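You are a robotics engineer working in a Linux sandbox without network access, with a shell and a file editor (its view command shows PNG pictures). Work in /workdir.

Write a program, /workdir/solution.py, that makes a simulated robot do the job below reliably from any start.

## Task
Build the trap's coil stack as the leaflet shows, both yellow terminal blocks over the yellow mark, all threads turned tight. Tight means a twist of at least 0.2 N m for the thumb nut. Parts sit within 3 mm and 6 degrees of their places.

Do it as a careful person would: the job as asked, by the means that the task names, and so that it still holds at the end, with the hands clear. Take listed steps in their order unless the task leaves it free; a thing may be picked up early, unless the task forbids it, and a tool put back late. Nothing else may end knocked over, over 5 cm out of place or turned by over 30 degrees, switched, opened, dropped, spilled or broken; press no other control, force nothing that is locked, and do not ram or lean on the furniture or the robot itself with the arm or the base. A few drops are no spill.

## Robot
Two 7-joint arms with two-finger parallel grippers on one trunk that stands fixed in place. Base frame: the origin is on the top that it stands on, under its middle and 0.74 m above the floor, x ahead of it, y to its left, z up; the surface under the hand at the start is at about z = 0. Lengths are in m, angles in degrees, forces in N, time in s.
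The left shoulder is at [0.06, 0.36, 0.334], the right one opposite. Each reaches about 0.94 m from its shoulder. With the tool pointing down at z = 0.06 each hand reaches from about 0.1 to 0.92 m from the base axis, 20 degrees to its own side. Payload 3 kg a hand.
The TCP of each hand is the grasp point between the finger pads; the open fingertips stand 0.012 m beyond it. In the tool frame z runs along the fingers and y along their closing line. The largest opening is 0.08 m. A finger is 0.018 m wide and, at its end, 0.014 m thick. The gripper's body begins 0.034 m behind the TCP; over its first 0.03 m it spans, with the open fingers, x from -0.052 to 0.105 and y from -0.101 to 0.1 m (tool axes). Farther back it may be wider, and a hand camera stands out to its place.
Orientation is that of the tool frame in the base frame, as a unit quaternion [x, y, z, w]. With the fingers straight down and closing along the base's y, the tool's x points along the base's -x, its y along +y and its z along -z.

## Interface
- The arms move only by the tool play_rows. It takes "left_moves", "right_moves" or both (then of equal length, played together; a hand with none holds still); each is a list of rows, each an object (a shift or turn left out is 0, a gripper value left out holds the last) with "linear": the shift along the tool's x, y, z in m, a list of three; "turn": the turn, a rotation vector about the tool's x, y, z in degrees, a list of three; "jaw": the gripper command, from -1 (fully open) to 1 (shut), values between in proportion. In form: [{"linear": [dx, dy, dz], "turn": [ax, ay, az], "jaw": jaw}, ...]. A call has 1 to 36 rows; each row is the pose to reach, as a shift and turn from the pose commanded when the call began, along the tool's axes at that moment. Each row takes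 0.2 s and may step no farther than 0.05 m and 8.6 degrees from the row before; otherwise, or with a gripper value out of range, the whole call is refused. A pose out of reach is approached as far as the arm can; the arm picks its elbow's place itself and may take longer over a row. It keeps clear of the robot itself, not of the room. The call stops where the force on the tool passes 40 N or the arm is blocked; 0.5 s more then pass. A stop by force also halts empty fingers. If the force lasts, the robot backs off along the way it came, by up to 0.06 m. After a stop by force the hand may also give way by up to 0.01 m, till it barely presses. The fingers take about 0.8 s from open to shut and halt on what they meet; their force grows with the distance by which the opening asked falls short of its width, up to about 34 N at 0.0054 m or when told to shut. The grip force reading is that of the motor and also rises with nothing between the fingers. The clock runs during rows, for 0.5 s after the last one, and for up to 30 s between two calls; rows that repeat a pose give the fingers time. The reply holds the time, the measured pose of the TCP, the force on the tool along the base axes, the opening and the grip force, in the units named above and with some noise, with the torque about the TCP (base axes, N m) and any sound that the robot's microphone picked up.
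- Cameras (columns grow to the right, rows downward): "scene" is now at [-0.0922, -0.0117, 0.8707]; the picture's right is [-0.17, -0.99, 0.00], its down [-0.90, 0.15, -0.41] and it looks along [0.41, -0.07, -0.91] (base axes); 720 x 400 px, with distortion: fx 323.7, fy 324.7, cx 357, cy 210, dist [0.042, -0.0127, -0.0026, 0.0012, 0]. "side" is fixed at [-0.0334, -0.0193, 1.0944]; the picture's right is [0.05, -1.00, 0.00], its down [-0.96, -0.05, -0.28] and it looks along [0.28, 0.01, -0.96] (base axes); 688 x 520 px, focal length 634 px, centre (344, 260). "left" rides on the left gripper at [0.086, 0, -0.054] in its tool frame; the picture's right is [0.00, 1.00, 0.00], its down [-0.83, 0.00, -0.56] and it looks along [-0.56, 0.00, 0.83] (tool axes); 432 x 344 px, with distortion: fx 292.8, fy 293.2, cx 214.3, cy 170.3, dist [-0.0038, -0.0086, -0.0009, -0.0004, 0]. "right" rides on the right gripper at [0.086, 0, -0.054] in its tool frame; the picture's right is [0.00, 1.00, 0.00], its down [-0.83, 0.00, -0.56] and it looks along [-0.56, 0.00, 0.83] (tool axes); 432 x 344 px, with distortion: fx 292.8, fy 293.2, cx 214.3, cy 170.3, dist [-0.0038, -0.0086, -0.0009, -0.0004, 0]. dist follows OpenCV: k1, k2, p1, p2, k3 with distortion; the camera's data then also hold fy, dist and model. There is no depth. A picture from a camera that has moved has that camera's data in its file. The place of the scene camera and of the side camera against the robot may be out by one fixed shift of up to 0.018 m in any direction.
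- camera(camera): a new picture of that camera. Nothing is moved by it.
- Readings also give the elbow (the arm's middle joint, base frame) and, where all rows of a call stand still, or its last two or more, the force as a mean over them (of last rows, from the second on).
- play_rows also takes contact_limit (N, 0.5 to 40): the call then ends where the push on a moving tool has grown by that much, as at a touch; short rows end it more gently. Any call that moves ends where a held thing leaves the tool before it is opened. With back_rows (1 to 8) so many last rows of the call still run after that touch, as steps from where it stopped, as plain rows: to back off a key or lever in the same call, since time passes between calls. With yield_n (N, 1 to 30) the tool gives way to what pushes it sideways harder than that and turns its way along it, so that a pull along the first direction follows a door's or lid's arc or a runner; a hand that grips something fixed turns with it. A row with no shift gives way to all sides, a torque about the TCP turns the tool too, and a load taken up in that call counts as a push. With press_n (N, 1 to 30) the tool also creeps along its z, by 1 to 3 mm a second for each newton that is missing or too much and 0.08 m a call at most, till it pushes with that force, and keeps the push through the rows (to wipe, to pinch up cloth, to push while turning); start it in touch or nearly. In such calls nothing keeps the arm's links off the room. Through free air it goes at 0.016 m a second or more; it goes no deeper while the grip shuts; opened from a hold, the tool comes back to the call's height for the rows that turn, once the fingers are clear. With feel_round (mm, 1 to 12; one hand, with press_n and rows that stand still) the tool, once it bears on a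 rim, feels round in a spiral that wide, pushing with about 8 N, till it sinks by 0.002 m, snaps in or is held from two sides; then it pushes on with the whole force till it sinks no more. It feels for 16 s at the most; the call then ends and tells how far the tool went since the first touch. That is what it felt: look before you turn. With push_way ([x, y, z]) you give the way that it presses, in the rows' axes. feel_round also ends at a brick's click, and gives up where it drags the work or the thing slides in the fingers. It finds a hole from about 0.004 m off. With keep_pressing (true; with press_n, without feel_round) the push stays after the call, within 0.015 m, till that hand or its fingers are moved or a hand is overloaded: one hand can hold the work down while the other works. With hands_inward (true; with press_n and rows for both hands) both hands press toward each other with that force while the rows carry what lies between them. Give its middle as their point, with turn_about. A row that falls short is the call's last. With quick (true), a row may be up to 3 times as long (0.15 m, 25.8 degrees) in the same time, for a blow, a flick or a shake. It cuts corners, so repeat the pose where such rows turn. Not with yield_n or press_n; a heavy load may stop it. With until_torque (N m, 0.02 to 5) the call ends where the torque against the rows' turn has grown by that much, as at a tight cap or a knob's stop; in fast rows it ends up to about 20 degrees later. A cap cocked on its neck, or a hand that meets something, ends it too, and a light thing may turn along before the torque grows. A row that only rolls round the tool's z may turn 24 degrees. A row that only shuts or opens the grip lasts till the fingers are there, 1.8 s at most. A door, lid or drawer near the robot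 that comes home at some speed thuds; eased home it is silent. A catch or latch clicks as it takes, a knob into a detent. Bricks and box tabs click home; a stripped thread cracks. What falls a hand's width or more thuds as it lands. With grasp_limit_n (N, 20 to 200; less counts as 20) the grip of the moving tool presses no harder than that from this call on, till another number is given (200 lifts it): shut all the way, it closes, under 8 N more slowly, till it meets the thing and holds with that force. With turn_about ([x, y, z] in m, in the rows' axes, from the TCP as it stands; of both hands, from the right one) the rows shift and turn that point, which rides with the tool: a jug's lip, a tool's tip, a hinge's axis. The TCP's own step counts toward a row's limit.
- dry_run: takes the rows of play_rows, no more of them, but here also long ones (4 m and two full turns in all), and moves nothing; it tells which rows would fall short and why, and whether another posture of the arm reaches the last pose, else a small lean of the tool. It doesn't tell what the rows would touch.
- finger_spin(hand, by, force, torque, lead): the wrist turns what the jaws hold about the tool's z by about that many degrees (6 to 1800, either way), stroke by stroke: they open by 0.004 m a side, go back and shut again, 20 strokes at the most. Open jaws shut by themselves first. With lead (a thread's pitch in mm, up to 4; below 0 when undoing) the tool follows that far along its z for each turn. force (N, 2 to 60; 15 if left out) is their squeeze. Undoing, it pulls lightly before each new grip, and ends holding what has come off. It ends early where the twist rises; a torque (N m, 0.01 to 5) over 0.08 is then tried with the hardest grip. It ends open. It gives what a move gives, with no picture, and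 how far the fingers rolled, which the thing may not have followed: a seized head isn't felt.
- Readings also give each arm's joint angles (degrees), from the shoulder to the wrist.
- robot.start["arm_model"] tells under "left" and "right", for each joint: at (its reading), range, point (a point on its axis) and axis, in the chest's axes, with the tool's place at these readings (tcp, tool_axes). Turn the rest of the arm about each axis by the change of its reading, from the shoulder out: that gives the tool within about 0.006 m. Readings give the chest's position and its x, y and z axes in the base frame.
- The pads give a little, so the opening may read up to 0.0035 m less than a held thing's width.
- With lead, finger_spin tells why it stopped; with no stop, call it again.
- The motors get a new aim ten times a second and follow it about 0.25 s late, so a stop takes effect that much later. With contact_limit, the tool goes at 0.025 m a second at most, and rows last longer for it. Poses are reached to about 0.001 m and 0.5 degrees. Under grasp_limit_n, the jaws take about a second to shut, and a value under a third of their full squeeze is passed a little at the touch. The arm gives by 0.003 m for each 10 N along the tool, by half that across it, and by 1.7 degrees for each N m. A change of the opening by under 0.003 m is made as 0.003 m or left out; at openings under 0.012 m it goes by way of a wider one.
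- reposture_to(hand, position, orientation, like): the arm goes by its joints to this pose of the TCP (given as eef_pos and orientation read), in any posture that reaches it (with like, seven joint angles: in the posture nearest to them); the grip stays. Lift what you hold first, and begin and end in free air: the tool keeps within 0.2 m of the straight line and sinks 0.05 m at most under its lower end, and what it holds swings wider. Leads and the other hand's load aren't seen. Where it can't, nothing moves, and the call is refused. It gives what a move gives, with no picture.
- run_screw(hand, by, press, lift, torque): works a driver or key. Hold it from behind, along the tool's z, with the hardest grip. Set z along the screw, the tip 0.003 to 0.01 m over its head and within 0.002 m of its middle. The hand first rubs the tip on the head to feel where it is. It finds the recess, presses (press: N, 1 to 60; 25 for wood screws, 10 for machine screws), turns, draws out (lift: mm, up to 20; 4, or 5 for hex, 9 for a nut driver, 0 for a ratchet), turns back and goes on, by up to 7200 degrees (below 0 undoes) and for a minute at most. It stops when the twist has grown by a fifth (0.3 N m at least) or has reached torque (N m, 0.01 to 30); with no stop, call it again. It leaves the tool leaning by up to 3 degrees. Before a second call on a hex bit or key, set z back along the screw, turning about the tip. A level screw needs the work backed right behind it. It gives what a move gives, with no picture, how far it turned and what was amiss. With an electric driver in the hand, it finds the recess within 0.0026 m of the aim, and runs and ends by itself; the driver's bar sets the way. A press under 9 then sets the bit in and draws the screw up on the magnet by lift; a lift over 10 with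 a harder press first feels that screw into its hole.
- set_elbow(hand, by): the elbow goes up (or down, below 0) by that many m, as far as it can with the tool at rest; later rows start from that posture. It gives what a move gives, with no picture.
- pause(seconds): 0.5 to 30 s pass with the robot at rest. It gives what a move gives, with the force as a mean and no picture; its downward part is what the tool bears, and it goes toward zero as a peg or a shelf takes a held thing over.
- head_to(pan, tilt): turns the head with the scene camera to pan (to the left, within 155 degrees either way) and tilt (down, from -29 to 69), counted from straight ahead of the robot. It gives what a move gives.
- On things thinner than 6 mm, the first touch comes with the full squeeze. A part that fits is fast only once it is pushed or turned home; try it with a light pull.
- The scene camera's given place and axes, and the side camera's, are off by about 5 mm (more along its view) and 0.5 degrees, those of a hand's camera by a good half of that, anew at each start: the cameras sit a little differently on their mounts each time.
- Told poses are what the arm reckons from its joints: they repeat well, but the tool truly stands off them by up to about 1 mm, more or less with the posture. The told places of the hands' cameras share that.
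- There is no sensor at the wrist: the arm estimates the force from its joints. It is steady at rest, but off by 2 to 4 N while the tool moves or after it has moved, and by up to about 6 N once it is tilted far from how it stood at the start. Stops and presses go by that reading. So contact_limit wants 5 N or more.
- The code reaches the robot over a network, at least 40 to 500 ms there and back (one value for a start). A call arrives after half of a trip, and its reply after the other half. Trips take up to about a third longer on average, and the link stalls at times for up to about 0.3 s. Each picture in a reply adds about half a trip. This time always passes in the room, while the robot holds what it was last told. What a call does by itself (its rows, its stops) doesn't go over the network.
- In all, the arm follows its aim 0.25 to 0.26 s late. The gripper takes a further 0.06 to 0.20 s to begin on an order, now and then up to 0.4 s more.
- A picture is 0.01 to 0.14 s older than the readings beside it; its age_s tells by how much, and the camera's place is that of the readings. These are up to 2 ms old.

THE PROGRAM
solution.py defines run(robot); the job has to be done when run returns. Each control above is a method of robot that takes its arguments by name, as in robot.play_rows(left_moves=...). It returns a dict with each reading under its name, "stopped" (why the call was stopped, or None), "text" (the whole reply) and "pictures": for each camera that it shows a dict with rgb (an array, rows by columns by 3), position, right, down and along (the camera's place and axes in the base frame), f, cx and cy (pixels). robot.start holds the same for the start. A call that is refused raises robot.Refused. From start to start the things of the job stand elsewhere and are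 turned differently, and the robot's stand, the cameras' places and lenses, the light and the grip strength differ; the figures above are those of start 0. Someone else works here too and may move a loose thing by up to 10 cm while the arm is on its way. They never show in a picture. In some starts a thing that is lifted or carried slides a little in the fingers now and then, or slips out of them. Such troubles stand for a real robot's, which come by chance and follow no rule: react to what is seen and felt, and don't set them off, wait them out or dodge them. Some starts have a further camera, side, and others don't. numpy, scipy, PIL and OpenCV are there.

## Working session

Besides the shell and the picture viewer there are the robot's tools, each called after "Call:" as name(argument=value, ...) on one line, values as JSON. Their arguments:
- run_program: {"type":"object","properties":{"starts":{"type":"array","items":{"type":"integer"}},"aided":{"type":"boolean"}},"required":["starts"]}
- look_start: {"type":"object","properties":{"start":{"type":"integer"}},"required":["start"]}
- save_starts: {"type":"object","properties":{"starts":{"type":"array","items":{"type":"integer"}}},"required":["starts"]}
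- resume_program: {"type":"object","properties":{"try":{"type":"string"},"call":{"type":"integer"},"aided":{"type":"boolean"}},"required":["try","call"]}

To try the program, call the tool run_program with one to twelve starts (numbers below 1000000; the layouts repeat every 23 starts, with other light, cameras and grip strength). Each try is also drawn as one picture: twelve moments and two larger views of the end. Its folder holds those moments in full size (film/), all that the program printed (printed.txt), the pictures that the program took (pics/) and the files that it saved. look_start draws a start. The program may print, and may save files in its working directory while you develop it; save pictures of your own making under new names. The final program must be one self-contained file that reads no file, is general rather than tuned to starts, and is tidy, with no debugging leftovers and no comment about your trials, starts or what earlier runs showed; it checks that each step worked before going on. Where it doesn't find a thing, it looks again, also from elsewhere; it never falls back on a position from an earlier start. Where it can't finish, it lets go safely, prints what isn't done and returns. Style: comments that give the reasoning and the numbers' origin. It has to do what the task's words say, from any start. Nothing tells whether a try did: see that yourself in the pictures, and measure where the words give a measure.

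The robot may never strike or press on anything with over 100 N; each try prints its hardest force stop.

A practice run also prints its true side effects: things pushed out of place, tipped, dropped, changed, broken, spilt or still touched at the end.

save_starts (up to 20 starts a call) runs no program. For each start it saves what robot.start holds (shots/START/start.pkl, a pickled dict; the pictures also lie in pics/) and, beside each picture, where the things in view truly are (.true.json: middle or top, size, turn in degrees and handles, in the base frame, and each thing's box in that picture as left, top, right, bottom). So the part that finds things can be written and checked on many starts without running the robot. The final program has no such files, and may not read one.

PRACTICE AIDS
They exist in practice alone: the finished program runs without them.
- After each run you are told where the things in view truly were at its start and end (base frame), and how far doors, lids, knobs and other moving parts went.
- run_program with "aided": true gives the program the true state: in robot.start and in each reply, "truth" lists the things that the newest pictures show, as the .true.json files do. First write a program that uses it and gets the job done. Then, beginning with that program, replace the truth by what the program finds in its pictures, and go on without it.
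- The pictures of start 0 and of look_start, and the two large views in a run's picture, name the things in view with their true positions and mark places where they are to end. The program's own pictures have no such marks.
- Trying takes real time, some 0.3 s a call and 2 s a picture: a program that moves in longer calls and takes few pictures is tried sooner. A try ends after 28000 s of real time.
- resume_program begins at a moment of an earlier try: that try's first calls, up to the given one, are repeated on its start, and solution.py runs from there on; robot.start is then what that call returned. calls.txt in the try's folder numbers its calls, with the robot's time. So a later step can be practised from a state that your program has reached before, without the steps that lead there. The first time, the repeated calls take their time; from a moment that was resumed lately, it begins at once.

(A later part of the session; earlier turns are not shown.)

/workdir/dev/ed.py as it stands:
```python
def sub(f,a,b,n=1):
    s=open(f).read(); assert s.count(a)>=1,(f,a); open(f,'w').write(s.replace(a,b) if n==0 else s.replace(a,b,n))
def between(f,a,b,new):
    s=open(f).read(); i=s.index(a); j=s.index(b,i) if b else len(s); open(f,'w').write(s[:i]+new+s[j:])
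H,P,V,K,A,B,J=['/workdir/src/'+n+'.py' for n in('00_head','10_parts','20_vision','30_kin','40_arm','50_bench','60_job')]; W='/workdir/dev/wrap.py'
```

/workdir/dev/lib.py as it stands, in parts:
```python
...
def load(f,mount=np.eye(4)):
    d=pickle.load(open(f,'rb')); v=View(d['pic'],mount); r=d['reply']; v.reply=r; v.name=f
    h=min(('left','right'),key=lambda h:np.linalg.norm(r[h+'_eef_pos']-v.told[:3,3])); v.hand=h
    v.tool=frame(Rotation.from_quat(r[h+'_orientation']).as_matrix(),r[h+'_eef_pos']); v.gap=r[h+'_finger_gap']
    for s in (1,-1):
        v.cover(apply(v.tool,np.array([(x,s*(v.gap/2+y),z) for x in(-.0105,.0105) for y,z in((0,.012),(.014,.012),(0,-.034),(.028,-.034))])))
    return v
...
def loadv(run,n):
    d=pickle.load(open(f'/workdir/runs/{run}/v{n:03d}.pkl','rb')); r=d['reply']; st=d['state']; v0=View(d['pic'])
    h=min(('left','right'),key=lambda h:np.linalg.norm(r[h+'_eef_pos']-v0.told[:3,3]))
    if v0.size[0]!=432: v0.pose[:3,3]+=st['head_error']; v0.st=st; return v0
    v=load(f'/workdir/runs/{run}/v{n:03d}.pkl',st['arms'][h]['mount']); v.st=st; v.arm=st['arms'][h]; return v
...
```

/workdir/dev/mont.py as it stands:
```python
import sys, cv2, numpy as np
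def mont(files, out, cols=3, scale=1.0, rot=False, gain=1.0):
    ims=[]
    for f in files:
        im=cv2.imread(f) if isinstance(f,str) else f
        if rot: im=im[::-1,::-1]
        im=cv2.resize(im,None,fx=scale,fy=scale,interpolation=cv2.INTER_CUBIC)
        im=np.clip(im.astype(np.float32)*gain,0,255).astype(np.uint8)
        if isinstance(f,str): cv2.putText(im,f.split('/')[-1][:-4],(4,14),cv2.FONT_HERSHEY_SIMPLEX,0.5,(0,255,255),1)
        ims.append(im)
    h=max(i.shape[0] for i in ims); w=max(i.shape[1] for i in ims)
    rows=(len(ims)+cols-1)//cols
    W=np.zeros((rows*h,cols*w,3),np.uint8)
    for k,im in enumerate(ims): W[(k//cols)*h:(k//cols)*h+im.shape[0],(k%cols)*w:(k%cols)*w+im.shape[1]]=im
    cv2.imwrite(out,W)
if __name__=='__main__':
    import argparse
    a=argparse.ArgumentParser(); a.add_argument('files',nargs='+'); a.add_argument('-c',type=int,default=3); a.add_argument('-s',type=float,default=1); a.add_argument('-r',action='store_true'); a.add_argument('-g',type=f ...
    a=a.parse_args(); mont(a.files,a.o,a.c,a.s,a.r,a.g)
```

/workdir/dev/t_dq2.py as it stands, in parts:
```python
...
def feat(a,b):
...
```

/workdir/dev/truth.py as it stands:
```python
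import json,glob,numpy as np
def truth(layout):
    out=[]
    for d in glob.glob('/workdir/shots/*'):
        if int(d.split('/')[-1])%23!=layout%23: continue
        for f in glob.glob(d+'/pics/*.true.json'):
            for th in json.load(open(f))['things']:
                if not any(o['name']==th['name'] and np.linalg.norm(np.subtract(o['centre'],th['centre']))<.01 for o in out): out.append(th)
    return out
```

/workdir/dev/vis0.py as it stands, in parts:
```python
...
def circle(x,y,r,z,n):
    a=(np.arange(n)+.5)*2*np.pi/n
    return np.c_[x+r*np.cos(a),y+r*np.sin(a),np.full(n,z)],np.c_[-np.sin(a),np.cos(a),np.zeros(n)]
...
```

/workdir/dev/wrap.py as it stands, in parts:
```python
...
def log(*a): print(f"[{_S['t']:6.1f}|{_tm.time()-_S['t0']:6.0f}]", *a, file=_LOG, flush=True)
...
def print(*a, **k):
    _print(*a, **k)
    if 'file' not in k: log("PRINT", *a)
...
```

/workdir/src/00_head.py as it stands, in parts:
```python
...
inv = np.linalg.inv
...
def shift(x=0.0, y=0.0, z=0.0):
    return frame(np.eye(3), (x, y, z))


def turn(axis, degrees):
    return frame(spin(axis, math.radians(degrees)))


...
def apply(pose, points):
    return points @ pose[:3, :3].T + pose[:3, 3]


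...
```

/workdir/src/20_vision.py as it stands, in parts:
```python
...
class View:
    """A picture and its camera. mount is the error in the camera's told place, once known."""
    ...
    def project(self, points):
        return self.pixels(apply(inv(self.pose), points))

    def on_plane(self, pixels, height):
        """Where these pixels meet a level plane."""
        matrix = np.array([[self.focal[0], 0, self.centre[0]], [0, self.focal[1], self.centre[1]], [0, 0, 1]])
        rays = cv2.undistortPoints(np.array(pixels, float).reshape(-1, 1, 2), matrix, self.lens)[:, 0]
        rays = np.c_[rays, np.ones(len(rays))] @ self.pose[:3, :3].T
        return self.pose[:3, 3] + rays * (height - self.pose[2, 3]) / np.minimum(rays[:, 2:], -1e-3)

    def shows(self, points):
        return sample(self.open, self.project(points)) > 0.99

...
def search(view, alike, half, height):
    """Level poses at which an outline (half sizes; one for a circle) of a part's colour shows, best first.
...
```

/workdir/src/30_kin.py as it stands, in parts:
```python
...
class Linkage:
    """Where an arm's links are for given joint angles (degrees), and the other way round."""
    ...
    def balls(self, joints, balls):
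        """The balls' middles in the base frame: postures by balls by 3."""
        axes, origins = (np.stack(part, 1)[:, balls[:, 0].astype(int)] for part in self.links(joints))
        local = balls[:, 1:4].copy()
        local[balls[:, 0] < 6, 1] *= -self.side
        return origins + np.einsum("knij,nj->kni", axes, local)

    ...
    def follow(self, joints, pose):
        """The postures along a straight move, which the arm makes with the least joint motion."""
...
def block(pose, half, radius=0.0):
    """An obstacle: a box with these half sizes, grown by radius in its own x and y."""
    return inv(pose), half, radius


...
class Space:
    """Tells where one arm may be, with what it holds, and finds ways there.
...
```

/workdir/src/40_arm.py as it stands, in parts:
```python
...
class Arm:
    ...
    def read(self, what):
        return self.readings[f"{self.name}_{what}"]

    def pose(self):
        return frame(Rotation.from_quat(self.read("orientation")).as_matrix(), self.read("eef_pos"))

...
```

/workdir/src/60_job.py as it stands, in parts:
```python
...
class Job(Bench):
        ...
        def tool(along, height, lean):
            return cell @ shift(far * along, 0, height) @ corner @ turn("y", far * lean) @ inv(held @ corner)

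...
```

```bash
cd /workdir/dev && cat > t_dq5.py <<'E'
exec(open('t_dq2.py').read().split("def feat(a,b)")[0])
use=[r for r in rows if min(r[3][1],r[4][1])>-72 and min(r[3][5],r[4][5])>10]
sp=Space(K,[],[],.04); r_=sp.hand[:,4]; link=sp.hand[:,0]
def pts(r):
    L=Linkage(1 if r[1]=='l' else -1); return L.balls(np.linspace(r[3],r[4],9),sp.hand)[:,link>=2].reshape(-1,3)
P=np.array([pts(r) for r in use]); R=np.tile(r_[link>=2],9); ok=np.array([r[2]>=0 for r in use])
near=np.hypot(P[...,0],P[...,1]).min(1)<.25; P,ok=P[near],ok[near]; use=[u for u,n in zip(use,near) if n]
print(len(ok),(~ok).sum())
res=[]
for x in np.arange(-.14,.1,.02):
  for y in np.arange(-.06,.061,.02):
    for z in np.arange(.36,.9,.03):
      for h in (0,.05,.1,.2):
        d=(np.sqrt((P[...,0]-x)**2+(P[...,1]-y)**2+np.maximum(np.abs(P[...,2]-z)-h,0)**2)-R).min(1)
        o=np.argsort(d); err=np.cumsum(ok[o])+((~ok).sum()-np.cumsum(~ok[o])); k=err.argmin(); res.append((err[k],x,y,z,h,d[o][k]))
res.sort()
for r in res[:12]: print(np.round(r,3))
_,x,y,z,h,rr=res[0]
d=(np.sqrt((P[...,0]-x)**2+(P[...,1]-y)**2+np.maximum(np.abs(P[...,2]-z)-h,0)**2)-R).min(1)
for u,dd,o in zip(use,d,ok):
    if (dd<=rr)==o: print(o,u[0],u[1],u[3].astype(int),u[4].astype(int),round(dd,3))
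E
python t_dq5.py
```

```text
373 64
[13.    -0.08  -0.02   0.54   0.05   0.036]
[13.    -0.08  -0.02   0.57   0.1    0.037]
[13.    -0.08  -0.02   0.69   0.2    0.036]
[13.    -0.08   0.     0.54   0.05   0.028]
[13.    -0.08   0.     0.57   0.1    0.028]
[13.    -0.08   0.     0.69   0.2    0.028]
[13.    -0.06   0.     0.51   0.05   0.044]
[13.    -0.06   0.     0.57   0.1    0.048]
[13.    -0.06   0.     0.66   0.2    0.044]
[14.    -0.08  -0.02   0.48   0.05   0.036]
[14.    -0.08  -0.02   0.51   0.05   0.034]
[14.    -0.08  -0.02   0.54   0.1    0.034]
False 019_start117 l [ 41  24  16  98 -12  80 -42] [ 62  43  28  70 -20  72 -90] 0.158
False 019_start117 l [ 28  17  50 107 -22  63 -60] [ 62  43  28  70 -20  72 -90] 0.158
False 019_start117 l [ 37  48  32  69 -21  65 -90] [ 62  43  28  70 -20  72 -90] 0.158
False 019_start117 l [ 45  40  18  73  -9  64 -85] [ 62  43  28  70 -20  72 -90] 0.158
False 019_start117 l [ 26  13  21  95 -12  96 -67] [ 62  43  28  70 -20  72 -90] 0.158
False 019_start117 l [ 44   5  12 107 -15  88 -69] [ 62  43  28  70 -20  72 -90] 0.158
False 019_start117 l [ 43  -8  27 126 -30  84 -83] [ 62  43  28  70 -20  72 -90] 0.144
False 019_start117 l [ 45   0  32 120 -40  83 -75] [ 62  43  28  70 -20  72 -90] 0.125
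False 019_start127 l [  88    7   34  121   -5   53 -175] [ 100    6   19  138    2   41 -172] 0.045
False 019_start127 l [  5 -53 108 134  71  53  96] [  7 -46  95 129  60  48  79] 0.045
False 019_start134 l [  16  -24  117  116   64   94 -138] [ -14  -65  103  127   73   80 -194] 0.068
False 019_start134 l [  27  -36   97  121   28   83 -150] [  61  -64   15  106   54  120 -148] 0.067
False 019_start134 l [100 -29  64 102  47  74 -68] [ 68 -21  49 101  47  76 -68] 0.152
```

```bash
cd /workdir && ls runs/019_start127 | head -20; ls runs/019_start127/film | head -20
```

```text
calls.txt
film
film.png
log.txt
pics
printed.txt
solution.py
v001.pkl
v004.pkl
v006.pkl
v008.pkl
v010.pkl
v013.pkl
v015.pkl
v017.pkl
v019.pkl
v022.pkl
v029.pkl
v035.pkl
v038.pkl
00_0s.png
01_30s.png
02_71s.png
03_122s.png
04_173s.png
05_242s.png
06_334s.png
07_464s.png
08_685s.png
09_982s.png
10_1161s.png
11_1330s.png
```

View /workdir/runs/019_start127/film.png

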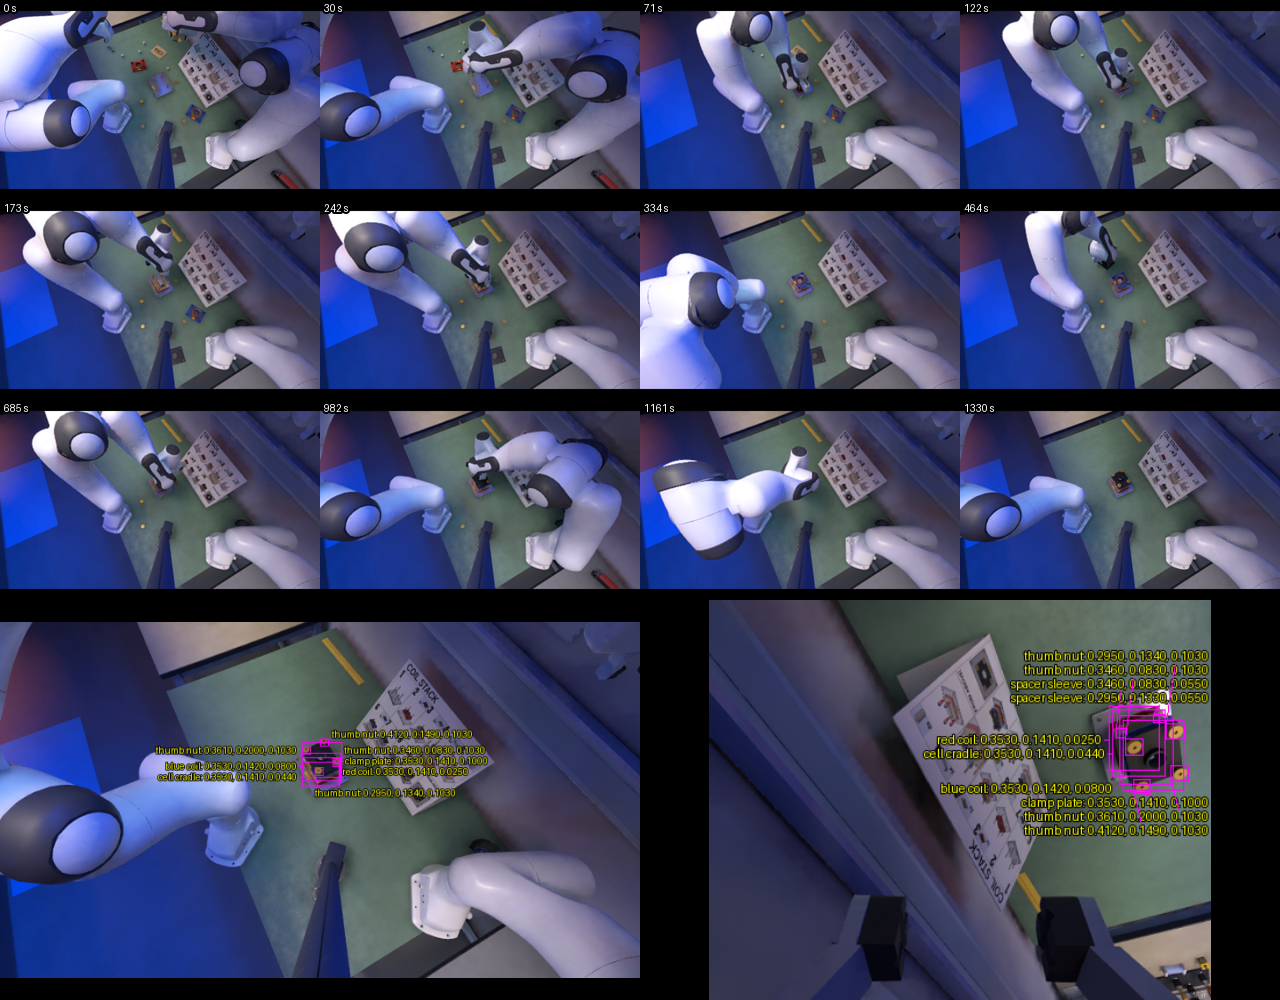

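```bash
cd /workdir/dev && cat > t_post.py <<'E'
from lib import *
ims=[]
cands=[]
for f in sorted(glob.glob('/workdir/runs/019_start127/v*.pkl')+glob.glob('/workdir/runs/019_start134/v*.pkl')):
    d=pickle.load(open(f,'rb')); v=View(d['pic'])
    if v.size[0]!=432: continue
    pts=np.array([(0,0,z) for z in (0.05,.12,.2,.3,.4)]); c=apply(inv(v.pose),pts); n=(v.shows(pts)&(c[:,2]>.05)).sum()
    if n>=2: cands.append((n,f,v))
cands.sort(key=lambda x:-x[0]); print([(c[0],c[1][-20:]) for c in cands])
for n,f,v in cands[:5]:
    im=np.clip(v.image[:,:,::-1]*1.6,0,255).astype(np.uint8).copy()
    for z in np.arange(0,.9,.025):
        p=np.array([[0,0,z]])
        if apply(inv(v.pose),p)[0,2]>.03: cv2.circle(im,tuple(v.project(p)[0].astype(int)),2,(0,255,255),-1)
    ims.append(im)
v=loadv('019_start127',4); im=np.clip(v.image[:,:,::-1]*1.6,0,255).astype(np.uint8).copy()
for z in np.arange(0,.8,.025): cv2.circle(im,tuple(v.project(np.array([[0,0,z]]))[0].astype(int)),2,(0,255,255),-1)
ims.append(im[56:,144:576]); 
while len(ims)<6: ims.append(ims[-1]*0)
cv2.imwrite('/tmp/a.png',np.vstack([np.hstack(ims[:3]),np.hstack(ims[3:])]))
E
python t_post.py
```

```text
[(np.int64(2), '19_start127/v176.pkl'), (np.int64(2), '19_start127/v178.pkl')]
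```

View /tmp/a.png

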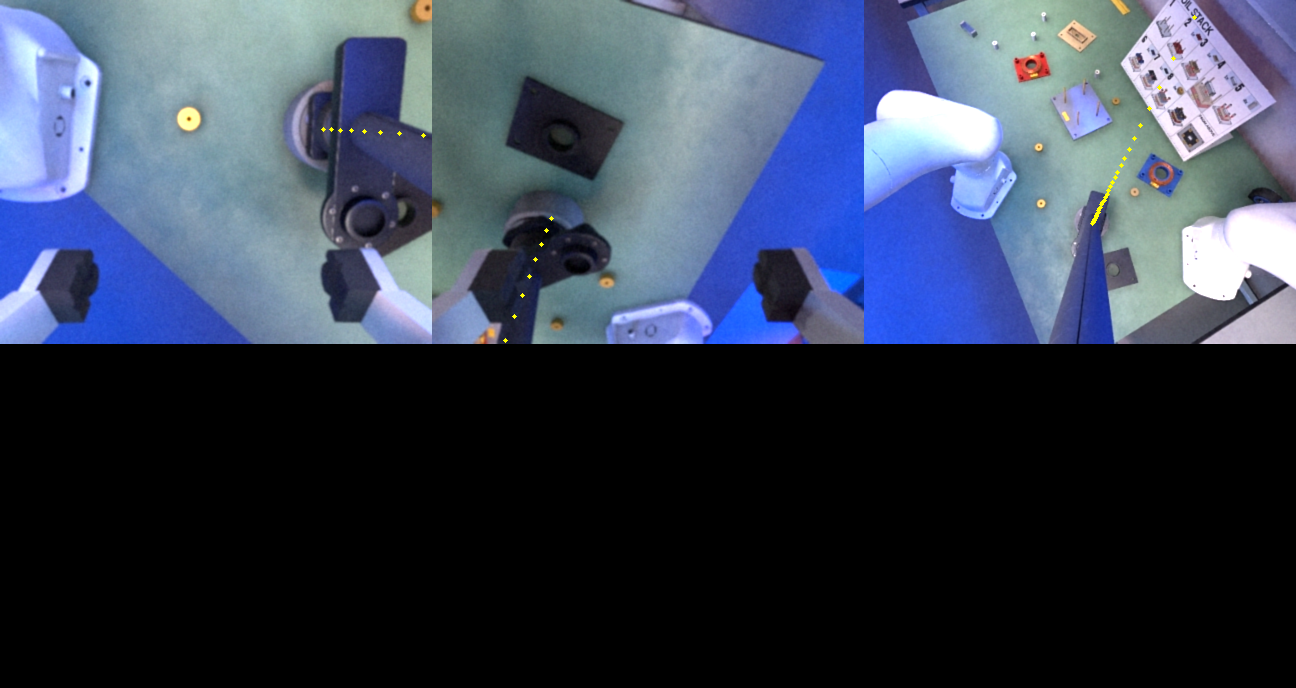

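```bash
cd /workdir/dev && cat > t_post2.py <<'E'
from lib import *
for s in list(range(0,24)):
    d=pickle.load(open(f'/workdir/shots/{s}/start.pkl','rb')); k=[k for k in d if 'head' in k][0]; pan,tilt=d[k]; p=np.array(d['pictures']['scene']['position'])
    print(s,pan,tilt,p,apply(turn('z',-pan),p))
planes=[]
for n,(a,b) in ((176,((365,128),(432,158))),(178,((93,255),(65,344))),(4,((376,270),(363,400)))):
    v=loadv('019_start127',n); P=v.on_plane([a,b],0); e=v.pose[:3,3]; nn=np.cross(P[0]-e,P[1]-e); nn/=np.linalg.norm(nn); planes.append((nn,nn@e)); print(n,e,nn)
r=pickle.load(open('/workdir/runs/019_start127/v176.pkl','rb'))['reply']; print({k:r[k] for k in r if 'head' in k})
N=np.array([p[0] for p in planes]); D=np.array([p[1] for p in planes])
for z in (.1,.2,.3,.5,.8): x=np.linalg.lstsq(N[:,:2],D-N[:,2]*z,rcond=None); print(z,x[0],x[1])
E
python t_post2.py; grep -n head_t /workdir/runs/019*/log.txt | cut -c1-150
```

```text
0 -9.8 65.6 [-0.092 -0.012  0.871] [-0.089 -0.027  0.871]
1 3.8 63.3 [-0.088  0.005  0.874] [-0.087  0.011  0.874]
2 15.8 64.0 [-0.091  0.019  0.873] [-0.083  0.044  0.873]
3 -3.7 65.5 [-0.091 -0.004  0.871] [-0.091 -0.01   0.871]
4 -10.9 63.7 [-0.089 -0.014  0.873] [-0.085 -0.03   0.873]
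5 -6.2 64.7 [-0.09  -0.007  0.872] [-0.089 -0.017  0.872]
6 13.6 66.6 [-0.095  0.016  0.87 ] [-0.088  0.038  0.87 ]
7 -16.5 64.5 [-0.092 -0.02   0.872] [-0.083 -0.046  0.872]
8 -15.4 64.7 [-0.092 -0.019  0.872] [-0.084 -0.043  0.872]
9 23.0 63.8 [-0.094  0.028  0.873] [-0.076  0.063  0.873]
10 13.4 64.2 [-0.091  0.016  0.872] [-0.085  0.037  0.872]
11 -11.6 70.3 [-0.1   -0.012  0.865] [-0.096 -0.032  0.865]
12 7.3 67.2 [-0.094  0.008  0.869] [-0.092  0.02   0.869]
13 3.7 67.2 [-0.094  0.004  0.869] [-0.093  0.01   0.869]
14 0.7 66.5 [-0.093  0.001  0.87 ] [-0.093  0.002  0.87 ]
15 10.0 62.8 [-0.088  0.013  0.874] [-0.084  0.028  0.874]
16 -19.2 64.8 [-0.094 -0.023  0.872] [-0.081 -0.053  0.872]
17 -2.1 63.3 [-0.088 -0.003  0.874] [-0.088 -0.006  0.874]
18 -9.3 65.1 [-0.091 -0.011  0.871] [-0.088 -0.026  0.871]
19 5.7 60.5 [-0.084  0.008  0.877] [-0.083  0.016  0.877]
20 -9.8 64.9 [-0.091 -0.012  0.872] [-0.088 -0.027  0.872]
21 17.4 61.9 [-0.089  0.022  0.875] [-0.078  0.048  0.875]
22 19.3 64.2 [-0.093  0.023  0.873] [-0.08   0.053  0.873]
23 -1.2 65.7 [-0.091 -0.001  0.871] [-0.091 -0.003  0.871]
176 [0.005 0.132 0.361] [-0.911  0.373 -0.175]
178 [-0.275 -0.191  0.322] [ 0.591 -0.803  0.076]
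4 [-0.102  0.018  0.866] [-0.175  0.983 -0.049]
{'head pan, tilt': [17.3, 70.1]}
0.1 [ 0.002 -0.004] [0.]
0.2 [-0.015 -0.003] [0.]
0.3 [-0.033 -0.003] [0.]
0.5 [-0.068 -0.003] [0.]
0.8 [-0.12  -0.003] [0.001]
```

```bash
cd /workdir/dev && python - <<'E'
exec(open('ed.py').read())
between(K,"# The head's post:","SHY =",'''# The head's post: a round foot, a plate on it, a bar that leans back by 10 degrees, and the head.
POST = [block(shift(0, 0, 0.045), (0, 0, 0.045), 0.05),
        block(shift(-0.016, 0, 0.1), (0.09, 0.025, 0.012)),
        block(shift(0, 0, 0.11) @ turn("y", -10) @ shift(z=0.36), (0, 0, 0.36), 0.024),
        block(shift(-0.12, 0, 0.87), (0, 0, 0.08), 0.11)]

''')
E
python t_dq2.py 2>/dev/null | sed '/-----/,$d' | cut -c1-150
```

```text
['dev', 'sink', 'tilt', 'foot', 'plate', 'bar', 'head', 'self', 'wrist', 'span', 'zmin']
475
[[  0.   0.  nan  12.  21.   0.   5.  17.  43.   8.  59.]
 [  1.   0.  nan  61.  31.  18. 100.  24. 146.   9.  76.]
 [  2.   0.  nan 105.  76.  48. 151.  53. 146.  13.  83.]
 [ 19.   0.  nan 289. 256. 196. 198. 147. 330.  43. 196.]
 [105.   2.  nan 368. 367. 258. 280. 196. 576. 168. 447.]
 [135.  13.  nan 381. 379. 269. 331. 219. 669. 243. 545.]
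 [143.  26.  nan 414. 413. 287. 422. 227. 689. 244. 843.]]
117 [ 41  24  16  98 -12  80 -42] [ 62  43  28  70 -20  72 -90] [ 26   0  21 335 304 117 228  13 572  48 239]
118 [   4    1   -2  158  -56    3 -103] [  15   20  -62  152 -134  -25  -59] [ 45   7  20 367 355 264 267  85 303  78  81]
118 [   4    1   -2  158  -56    3 -103] [   6   19  -87  150 -144  -30  -68] [105  32  20 370 355 264 267  80 303  88 106]
123 [ -18   20  -57  151 -137  -24  -39] [-23 -19  11 159 -33  18 -49] [ 90   1  29 362 361 236 200  93 286 104  82]
123 [ -19   13  -47  141 -123  -10  -38] [-24 -22  16 154 -26  25 -49] [ 86   0  35 360 358 216 185 122 301  97 131]
123 [ -19   13  -47  141 -123  -10  -38] [-16   2  -9 136 -67   9 -42] [ 43   0  39 374 371 270 312 135 394  56 131]
126 [  7  11  76 139 -79  67  89] [ 41  35  23 125 -50  -1  18] [ 35   0  55 138 102  55 201  73 400  71  85]
126 [  -2   12  -54  157 -150  -18  -25] [ 15   1 -20 160 -72   4 -14] [ 42   2  18 371 368 263 277  68 291  78  81]
126 [   3    8  -41  150 -121   -3  -28] [ 33  -9  14 163   5  26  -3] [127   0  24 210 177 178 198 105 275 126 110]
127 [ 49 -12  16 139  18  76  26] [ 34 -76   1 135   7 118   1] [ 75   0  26 200 168 127 129 171   7  64 271]
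127 [ 83 -65   1 141 -22  86  71] [ 11 -53  83 125  55  74  68] [ 90   0  30 188 166 -51  11 119 101  82 269]
127 [ 83 -65  17 130 -15  81  75] [ 58 -62  44 132  14  71  60] [ 18   0  45 392 399 -22   0 169 137  29 533]
127 [  88    7   34  121   -5   53 -175] [ 131   18  -19  139   14   25 -183] [ 25   0   5  63  33 -18 107 108 403  53  87]
127 [  88    7   34  121   -5   53 -175] [ 100    6   19  138    2   41 -172] [  5   0   6 126  68   3 107 165 407  17 167]
127 [ 122   -1   12  148   16   44 -186] [ 129   17  -17  140   13   24 -167] [ 17   0  15  49  25 -22 142 104 355  29  89]
127 [ 122    2   13  144   29   48 -184] [ 122    1   -4  124   12   41 -174] [ 20   0  24 152  91  11  99 169 377  20 160]
127 [ 122    2   13  144   29   48 -184] [ 128    2  -13  136   29   42 -162] [ 12   0  24 133  84 -18 131 169 377  26 160]
127 [ 122    2   13  144   29   48 -184] [ 125   17  -14  140   10   24 -195] [ 17   0  24  61  27 -27 141 121 377  27  87]
127 [ 127    4   -8  122    5   39 -197] [ 131   23  -21  126   14   48 -183] [ 15   0  15  83  62 -40 103  87 463  19  95]
127 [ 136   34    1  111   -7   37 -198] [ 126   16   -8  118   13   30 -168] [ 13   0  17 252 213 -18 121 178 500  30  73]
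127 [ 133   32    4  111  -10   39 -197] [ 134   24  -25  127   21   48 -175] [ 19   5  16  63  54 -39 154  76 463  31  82]
127 [ 152   33  -13   94    9   38 -176] [ 128   23  -18  127    7   47 -192] [ 47   0  16  79  56 -43 155  99 463  33  87]
127 [ 148   14   -4  126   -5   46 -170] [ 123   22  -11  128   -1   45 -199] [ 22   0  15  84  52 -40 144 107 458  29  86]
127 [ 124   38   16  101  -17   51 -195] [ 118   36   -2  102   -5   58 -198] [ 12   4  17 191 152 -30 192  59 571  18  85]
127 [ 119   31   22  101  -16   59 -195] [ 150   28  -43  127   37   51 -172] [ 41  11  18  52  59 -20 153  72 464  65  83]
127 [ 155   26  -23  120   20   70 -176] [119  20  -5 131 -15  40 -37] [  7   2  33  67  34 -31 152 100 444 139  87]
127 [125  11   4 143  -2  51 -35] [116  18   5 125   4  46 -28] [  7   0  25  96  40 -10 137 154 384  18  95]
127 [125  11   4 143  -2  51 -35] [118  21  -5 129 -10  43 -27] [ 10   0  25  62  31 -40 145  99 384  14  88]
127 [125  11   4 143  -2  51 -35] [115  25   7 125  -7  31 -29] [  6   1  25  90  36  -9 146 140 384  20  87]
127 [122  13   3 140  -4  41 -29] [ 64 -21  55 137  34  48  34] [ 11   0  14  85  37  10 130 159 379  63  97]
127 [110   6  14 138   8  42 -14] [ 58 -24  61 136  40  49  41] [  4   0  16 152  93  14 127 168 382  55 165]
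127 [108  -2  14 136  16  42  10] [ 57 -28  61 135  44  48  53] [  9   0  20 197 153   4 123 174 377  51 246]
127 [  5 -53 108 134  71  53  96] [ 78 -78  12 132  -6  90  49] [136   0  40  62  24 -19  26 108  93  96  90]
127 [  5 -53 108 134  71  53  96] [  7 -46  95 129  60  48  79] [  6   0  14  62  24   4 213  81 428  17  90]
127 [ 14 -49 103 125  74  50  64] [ 10 -39  87 127  70  61  56] [  8   0  23 188 129 -14 161 118 445  16 178]
127 [-11 -18  31 148  73  14  38] [-67  12  57 157 149 -19  19] [106   0  43 364 364 204 177  79 306  76  87]
127 [-65  11  54 156 151 -19  69] [-17  -6  31 158  77  12  59] [ 65   0  26 371 368 253 219  85 302  74  90]
127 [ 69 -57  58 115 -13 114  68] [ 48 -64  20 138 -13 109  81] [ 49   0  58 383 389   2  24 158 163  38 528]
127 [ 69 -57  58 115 -13 114  68] [ 62 -37  52 111 -13 106  70] [  7   0  58 398 402  -6  34 189 379  20 547]
127 [ 65 -47  56 117 -17 107  70] [ 63 -45  52 131 -18 102  68] [  5   0  56 346 322 -22 106 166 350  14 469]
127 [ 21 -32  23 138  89  34  20] [  7  23  57 147 135 -27 -17] [119   0  68 138 105 158 179 110 310  61  85]
133 [-101    8   56  160  155  -17   54] [-65 -24  68 164 113  22  -2] [ 69   0  32 361 356 172 183  59 269  56  88]
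133 [-101    8   56  160  155  -17   54] [-75 -25  72 164 141   1  14] [ 25   0  33 362 357 186 199  51 269  40  88]
133 [-101    8   56  160  155  -17   54] [-81 -20  86 145 151 -17  49] [ 54   0  35 370 365 202 207  59 289  30  88]
133 [-101    8   56  160  155  -17   54] [-78  -7  62 150 126   8  18] [ 48   0  38 385 379 278 261  59 289  36  88]
134 [ 32  -9  27 162  10  26 -31] [  40  -77   16  136   31  100 -164] [107   0  23 147 112  70  61 123 113 133 143]
134 [  16  -24  117  116   64   94 -138] [ -14  -65  103  127   73   80 -194] [ 76   0  52  34  29   8 179  52 463  56  86]
134 [  27  -36   97  121   28   83 -150] [  61  -64   15  106   54  120 -148] [ 92   0  31 214 159  28 -49 199 136  82 234]
134 [  27  -36   97  121   28   83 -150] [  36  -42   66  119   27   96 -141] [ 12   0  25 214 159 -19 126 199 419  31 234]
134 [100 -29  64 102  47  74 -68] [ 81 -77   6 126  47  90 -74] [118   0  54 404 410 110  24 199  71  58 553]
134 [100 -29  64 102  47  74 -68] [ 68 -21  49 101  47  76 -68] [ 50   0  35 396 399  28 -35 225 399  32 553]
134 [-74   8  48 159 158 -17 -20] [-16   4  27 156  79   6 -54] [ 67   2  21 375 371 272 268  54 295  79  85]
134 [-64   6  46 156 137 -10 -23] [-11   2  26 155  69   9 -55] [ 51   0  23 374 370 268 252 103 313  68  96]
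```

```bash
cd /workdir/dev && cat > t_dq6.py <<'E'
from lib import *
import re
rows=[]
for f in sorted(glob.glob('/workdir/runs/01[4-9]*/log.txt')):
    last={}
    for l in open(f):
        m=re.search(r'#\d+ (repost|play_r|finger) (\w) ',l)
        if m and m[1]!='repost': last[m[2]]=None
        m=re.search(r'repost (\w) .*dq=([\d.]+) q=\[([^\]]*)\]',l)
        if m:
            q=np.array(m[3].split(),float)
            if last.get(m[1]) is not None and ('stopped' not in l or 'start127' in f): rows.append((float(m[2]),last[m[1]],q))
            last[m[1]]=q if float(m[2])<5 else None
K=Linkage(-1); out=[]
for dq,a,b in rows:
    if abs(b[1])<6: continue
    e=K.follow(a,K.tool(b))[-1]; out.append((np.abs(e-b).max(),dq,a,b,e))
out.sort(key=lambda x:-x[1])
for o in out[:14]: print(round(o[0]),o[1],o[2].astype(int),o[3].astype(int),o[4].astype(int))
X=np.array([o[:2] for o in out])
for lo,hi in ((0,5),(5,15),(15,30),(30,60),(60,999)): s=X[(X[:,0]>=lo)&(X[:,0]<hi),1]; print(lo,hi,len(s),np.percentile(s,[50,90,100]))
E
python t_dq6.py
```

```text
14 174.5 [ 106  -81   -5  166  -26   77 -143] [ 131  -96   16  155  -35  102 -152] [ 117 -100   16  156  -28   94 -161]
13 92.0 [ 38 -30  17 168  12  69 -34] [ 58 -84  28 141  27  79 -62] [ 71 -77  26 142  15  74 -51]
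12 60.0 [ -20  -73   22  167   13   37 -155] [  50  -92   22  170   11   59 -175] [  40  -95   26  169   23   62 -184]
13 57.8 [ -8 -77  87 126  78  85 -14] [ 74 -96  30 133  59 112  49] [  61 -102   24  131   64  122   43]
10 47.5 [ 84 -85  73 166  25  51  49] [ 92 -90  32 168  10  51  38] [ 85 -93  35 167  19  52  30]
1 47.3 [ 51 -53  34 170  27  38 -44] [ 47 -83  28 167  16  44 -49] [ 47 -82  27 167  14  43 -48]
8 42.7 [ 32 -51  21 171  11  60  26] [ 45 -79  16 154   9  73  45] [ 37 -81  18 153  15  74  38]
7 32.6 [ 38 -13   9  91 -15  77  20] [ 25 -53  13  69 -28 112 -10] [ 32 -51  15  68 -34 114  -6]
19 29.7 [ 74 -74  41 150  16 114  98] [ 63 -93  -3 133  24  81  74] [ 82 -93   0 134   8  75  88]
23 25.0 [ 38 -54  70 120  43  73  74] [ 45 -79   8  83  11 126  41] [ 67 -73  21  83  -3 124  60]
7 23.7 [ -5 -30  -9 138 -19 100 -19] [ -6 -57  15 129   9  82   4] [  1 -55  11 129   4  81   8]
1854 21.8 [ 53  64  31  53   2  76 -35] [ 55  93  65  19 -15  98  71] [-1719 -1089   702   593   212 -1755   246]
7 21.1 [  0 -60   0 125   0 115   0] [ 41 -96  49 171  31  61 -31] [ 45 -91  45 171  23  57 -25]
29 9.3 [ 55  72  77  42 -68  95 -85] [ 42  57  32  30 -58  91 -56] [ 36  62  61  28 -84  97 -54]
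0 5 595 [ 0.8   2.66 47.3 ]
5 15 745 [  0.9    2.96 174.5 ]
15 30 426 [ 0.9   3.05 29.7 ]
30 60 196 [0.9 3.  7.2]
60 999 187 [1.3  3.74 7.4 ]
```

```bash
cd /workdir && sed -n 20,110p runs/019_start118/log.txt | cut -c1-210
```

```text
[  39.4|    54]   calibrate (20.0s) right mount [-1.26  3.18  0.25  0.28 -0.2   0.42] base [ 299.69 -100.  ] -90.32
[  39.4|    67]   note (13.1s) cradle 424.7,119.7,98 m0.78; blue 370.2,-347.1,-23 m0.59; red 218.3,206.9,135 m0.59; clamp 209.1,-290.8,72 m0.32; sleeve 212.1,75.0,-0 m0.49; cell 69.9,214.5,153 m0.49; sleeve 285
[  39.4|    68]   choose_pick (0.7s) right red coil at [218.3  206.91] tilt 0 cost 3.19
[  47.5|    73] #18 repost r  p=[218.2 207.   88.2] F=[-0.3, -1.0, 0.2] gap=80.0/0.0 dq=1.5 q=[ 71.  28.   4. 119.  -3.  33.  32.]  
[  47.5|    74] #19 camera right
[  47.5|    76]   note (1.8s) red 220.4,214.4,134 m0.62; sleeve 342.5,274.6,-0 m0.71
[  50.6|    78] #20 play_r r  p=[220.5 214.9  54.1] F=[-1.1, -0.9, -0.5] gap=80.0/0.1   
[  53.6|    81] #21 play_r r {'contact_limit': 7} p=[220.7 214.2  18.8] F=[-1.6, -2.7, 0.0] gap=80.0/0.0   
[  55.2|    83] #22 play_r r {'grasp_limit_n': 200} p=[220.7 214.1  18.8] F=[-0.8, -2.4, 1.6] gap=73.8/29.9   
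[  56.5|    85] #23 play_r r  p=[220.1 214.3  88.2] F=[-1.3, -1.0, -4.7] gap=73.8/29.8   
[  56.5|    85]   choose_entry (0.1s) cost 3.12 turn 0 drop 0.0
[  61.6|    91] #24 repost r  p=[299.6 -99.4 146.5] F=[-0.6, -1.0, -4.4] gap=73.8/29.9 dq=1.2 q=[  11.  -14.   41.  164.   20.   28. -146.]  
[  61.6|    93] #25 camera right
[  61.6|    93]   grip red coil [-0.2  -0.01 -0.82  0.04 -0.2   0.2 ] share~0.67
[  61.6|    93]   refine check_base [-0.    0.33  0.46 -0.    0.   -0.04] share 0.97
[  61.6|    93] PRINT Trying again: the red coil cannot go on as it is held.
[  63.1|    94] #26 play_r r  p=[299.2 -99.9 157.7] F=[-0.2, -1.1, -4.4] gap=73.8/30.1   
[  63.1|    95]   choose_pick (0.5s) right red coil at [ 280. -520.] tilt 0 cost 3.61
[  66.5|   100] #27 repost r  p=[ 473.8 -280.1  134.3] F=[-1.2, -0.3, -2.5] gap=73.8/29.9 dq=8.5 q=[  13.    2.  -11.  158.  -56.    3. -103.]  
[  66.5|   101] REFUSED reposture_to it found no way there; nothing moved [   4.    1.   -2.  158.  -56.    3. -103.] -> [  15.   20.  -62.  152. -134.  -25.  -59.]
[  66.5|   101]   route (0.0s) 3 postures
[  66.5|   103] REFUSED reposture_to it found no way there; nothing moved [   4.    1.   -2.  158.  -56.    3. -103.] -> [   6.   19.  -87.  150. -144.  -30.  -68.]
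[  66.5|   103]   route (0.0s) 3 postures
[  69.1|   105] #28 repost r  p=[ 489.6 -168.3  147.9] F=[-0.9, -2.5, -3.5] gap=73.8/30.4 dq=7.1 q=[ 20.   5.  -4. 148. -75.   6. -89.]  
[  69.1|   106] REFUSED reposture_to it found no way there; nothing moved [ 13.   5.   3. 148. -76.   6. -89.] -> [  15.   20.  -62.  152. -134.  -25.  -59.]
[  69.1|   106]   route (0.0s) 3 postures
[  70.9|   108] #29 repost r  p=[ 483.3 -359.1  101.5] F=[-1.8, -1.3, -3.9] gap=73.8/30.4 dq=2.0 q=[ 12.  11. -22. 149. -95.  -2. -78.]  
[  72.9|   111] #30 repost r  p=[ 279.9 -520.4   87.6] F=[-0.9, -1.1, -3.5] gap=73.8/29.6 dq=0.5 q=[  15.   20.  -62.  152. -134.  -25.  -59.]  
[  74.8|   114] #31 play_r r  p=[ 280.7 -520.2   42.7] F=[-0.6, -1.3, -4.5] gap=73.8/30.1   
[  76.6|   117] #32 play_r r {'contact_limit': 7} p=[ 280.6 -520.7   27.7] F=[-1.4, -1.0, -3.8] gap=73.8/29.4   row 5: TOUCH
[  77.7|   118] #33 play_r r {'contact_limit': 7} p=[ 280.6 -520.6   27.7] F=[-1.3, 0.2, -3.2] gap=73.8/30.3   row 2: TOUCH
[  78.8|   120] #34 play_r r {'contact_limit': 7} p=[ 281.  -520.6   27.6] F=[-0.6, -0.8, -3.2] gap=73.8/29.8   row 2: TOUCH
[  79.7|   122] #35 play_r r  p=[ 280.5 -519.8   28. ] F=[0.2, -1.7, -0.2] gap=80.0/0.1   
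[  81.0|   123] #36 play_r r  p=[ 279.4 -519.    87.9] F=[-1.1, -0.5, -1.3] gap=80.0/0.0   
[  81.0|   124]   choose_pick (0.7s) right red coil at [ 280. -520.] tilt 0 cost 3.36
[  82.4|   125] #37 repost r  p=[ 280.3 -520.1   87.8] F=[-1.4, -0.9, -0.2] gap=80.0/0.1 dq=1.4 q=[  11.   18.  -58.  151. -139.  -24.  -53.]  
[  82.4|   126] #38 camera right
[  82.4|   127]   note (1.4s) nut 200.0,-510.3,-0 m0.37
[  82.4|   127] PRINT Trying again: the red coil is not where it was.
[  88.3|   132] #39 repost r  p=[ 318.5 -541.7  185. ] F=[-0.7, -0.9, -0.5] gap=80.0/0.1 dq=0.6 q=[-20. -11. -14. 153.  -5.  64.  -0.]  
[  88.3|   133] #40 camera right
[  88.3|   136]   note (2.3s) red 283.1,-521.6,-122 m0.30; nut 200.8,-510.4,0 m0.24
[  88.3|   137]   choose_pick (0.1s) right red coil at [ 283.15 -521.6 ] tilt 0 cost 1.85
[  95.1|   142] #41 repost r  p=[ 283.4 -521.9   88.1] F=[0.1, -1.8, -0.3] gap=80.0/0.1 dq=1.4 q=[  12.   19.  -58.  151. -138.  -25.  -40.]  
[  95.1|   143] #42 camera right
[  95.1|   145]   note (1.8s) nut 200.5,-510.1,-0 m0.33
[  95.1|   145] PRINT Trying again: the red coil is not where it was.
[ 100.9|   150] #43 repost r  p=[ 321.7 -499.2  184.7] F=[0.0, -1.3, -1.0] gap=80.0/0.0 dq=0.3 q=[  0. -21. -20. 162. -30.  59. -28.]  
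[ 100.9|   151] #44 camera right
[ 100.9|   154]   note (2.3s) red 283.2,-521.3,-123 m0.37; nut 201.1,-510.3,0 m0.28
[ 100.9|   155]   choose_pick (0.2s) right red coil at [ 283.23 -521.28] tilt 15 cost 2.01
[ 106.1|   158] #45 repost r  p=[ 292.3 -526.2   89.9] F=[-0.8, -1.9, 0.2] gap=80.0/0.2 dq=3.8 q=[-11.  -4. -26. 167.  -5.  32.   1.]  
[ 106.1|   159] #46 camera right
[ 106.1|   162]   note (2.3s) red 282.2,-520.6,-122 m0.24; nut 201.6,-510.5,-0 m0.32
[ 109.1|   164] #47 play_r r  p=[ 285.7 -523.5   54.8] F=[-1.9, -0.6, 0.1] gap=80.0/0.0   
[ 111.9|   166] #48 play_r r {'contact_limit': 7} p=[ 283.6 -521.3   26. ] F=[-0.3, -1.1, 0.2] gap=80.0/0.1   row 10: TOUCH
[ 113.0|   168] #49 play_r r {'contact_limit': 7} p=[ 283.8 -521.3   25.9] F=[-0.2, 0.1, 1.3] gap=80.0/0.1   row 2: TOUCH
[ 113.0|   168] PRINT Trying again: the fingers met something over the red coil.
[ 114.3|   170] #50 play_r r  p=[ 289.9 -524.8   84.6] F=[-0.5, -0.9, 0.0] gap=80.0/0.0   
[ 114.3|   171]   choose_pick (0.1s) right red coil at [ 282.17 -520.63] tilt 15 cost 2.16
[ 116.5|   172] #51 repost r  p=[ 291.9 -523.9   90.1] F=[-1.3, 0.1, 0.4] gap=80.0/0.0 dq=0.3 q=[-22.  -4. -13. 167.  -9.  32.  -7.]  
[ 116.5|   174] #52 camera right
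[ 116.5|   177]   note (3.6s) nut 201.6,-511.0,0 m0.28
[ 116.5|   177] PRINT Trying again: the red coil is not where it was.
[ 120.2|   180] #53 repost r  p=[ 282.3 -564.9  186.2] F=[-1.3, -0.9, 1.7] gap=80.0/0.1 dq=0.6 q=[-41. -17. -10. 159.  15.  58.  30.]  
[ 120.2|   182] #54 camera right
[ 120.2|   182]   note (0.9s) red 283.5,-521.4,-122 m0.37; nut 201.0,-510.3,-0 m0.21
[ 120.2|   183]   choose_pick (0.1s) right red coil at [ 283.48 -521.41] tilt 15 cost 2.01
[ 124.6|   187] #55 repost r  p=[ 291.  -528.2   89.2] F=[-0.7, -2.4, 0.0] gap=80.0/0.0 dq=3.8 q=[ 11.  -6. -50. 167.  -6.  32.  11.]  
[ 124.6|   188] #56 camera right
[ 124.6|   189]   note (1.3s) red 282.1,-520.5,-122 m0.26; nut 201.4,-510.8,-0 m0.42
[ 127.5|   191] #57 play_r r  p=[ 286.4 -524.4   55.4] F=[0.0, -1.0, 0.3] gap=80.0/0.1   
[ 130.1|   195] #58 play_r r {'contact_limit': 7} p=[ 283.9 -521.5   26.2] F=[-1.2, -0.5, 10.6] gap=80.0/0.1   row 10: TOUCH
[ 131.2|   197] #59 play_r r {'contact_limit': 7} p=[ 283.7 -521.5   26.3] F=[-0.1, -1.2, 2.6] gap=80.0/0.0   row 2: TOUCH
[ 131.2|   197] PRINT Trying again: the fingers met something over the red coil.
[ 132.5|   199] #60 play_r r  p=[ 288.8 -526.2   84.1] F=[-1.0, -1.5, 0.6] gap=80.0/0.1   
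[ 132.5|   199]   choose_pick (0.1s) right red coil at [ 282.13 -520.45] tilt 0 cost 2.78
[ 137.3|   203] #61 repost r  p=[ 282.6 -520.2   88.5] F=[-1.4, -1.3, -0.1] gap=80.0/0.2 dq=2.4 q=[  12.   19.  -59.  151. -138.  -25.  115.]  
[ 137.3|   204] #62 camera right
[ 137.3|   207]   note (2.2s) 
[ 137.3|   207] PRINT Trying again: the red coil is not where it was.
[ 143.3|   211] #63 repost r  p=[ 305.1 -558.8  185.8] F=[-2.6, -2.2, -0.1] gap=80.0/0.1 dq=0.7 q=[-29. -12. -14. 154.   5.  62.  15.]  
[ 143.3|   212] #64 camera right
[ 143.3|   216]   note (3.3s) red 281.4,-521.7,-123 m0.37; nut 201.0,-510.5,0 m0.24
[ 143.3|   216]   choose_pick (0.3s) right red coil at [ 281.39 -521.69] tilt 0 cost 3.39
[ 149.4|   220] #65 repost r  p=[ 281.5 -520.8   89.1] F=[-1.5, -1.6, -0.1] gap=80.0/0.1 dq=0.4 q=[ -85.   19.   59.  151.  138.  -25. -134.]  
[ 149.4|   222] #66 camera right
[ 149.4|   223]   note (1.1s) red 286.9,-520.1,-123 m0.22
[ 152.2|   225] #67 play_r r  p=[ 286.8 -519.5   54.1] F=[-2.5, -1.1, 0.8] gap=80.0/0.0   
[ 154.0|   226] #68 play_r r {'contact_limit': 7} p=[ 286.  -520.1   38. ] F=[-1.8, -1.3, 2.0] gap=80.0/0.0   row 6: TOUCH
[ 155.1|   227] #69 play_r r {'contact_limit': 7} p=[ 286.2 -520.3   37.9] F=[-1.7, -1.9, 1.5] gap=80.0/0.0   row 2: TOUCH
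```

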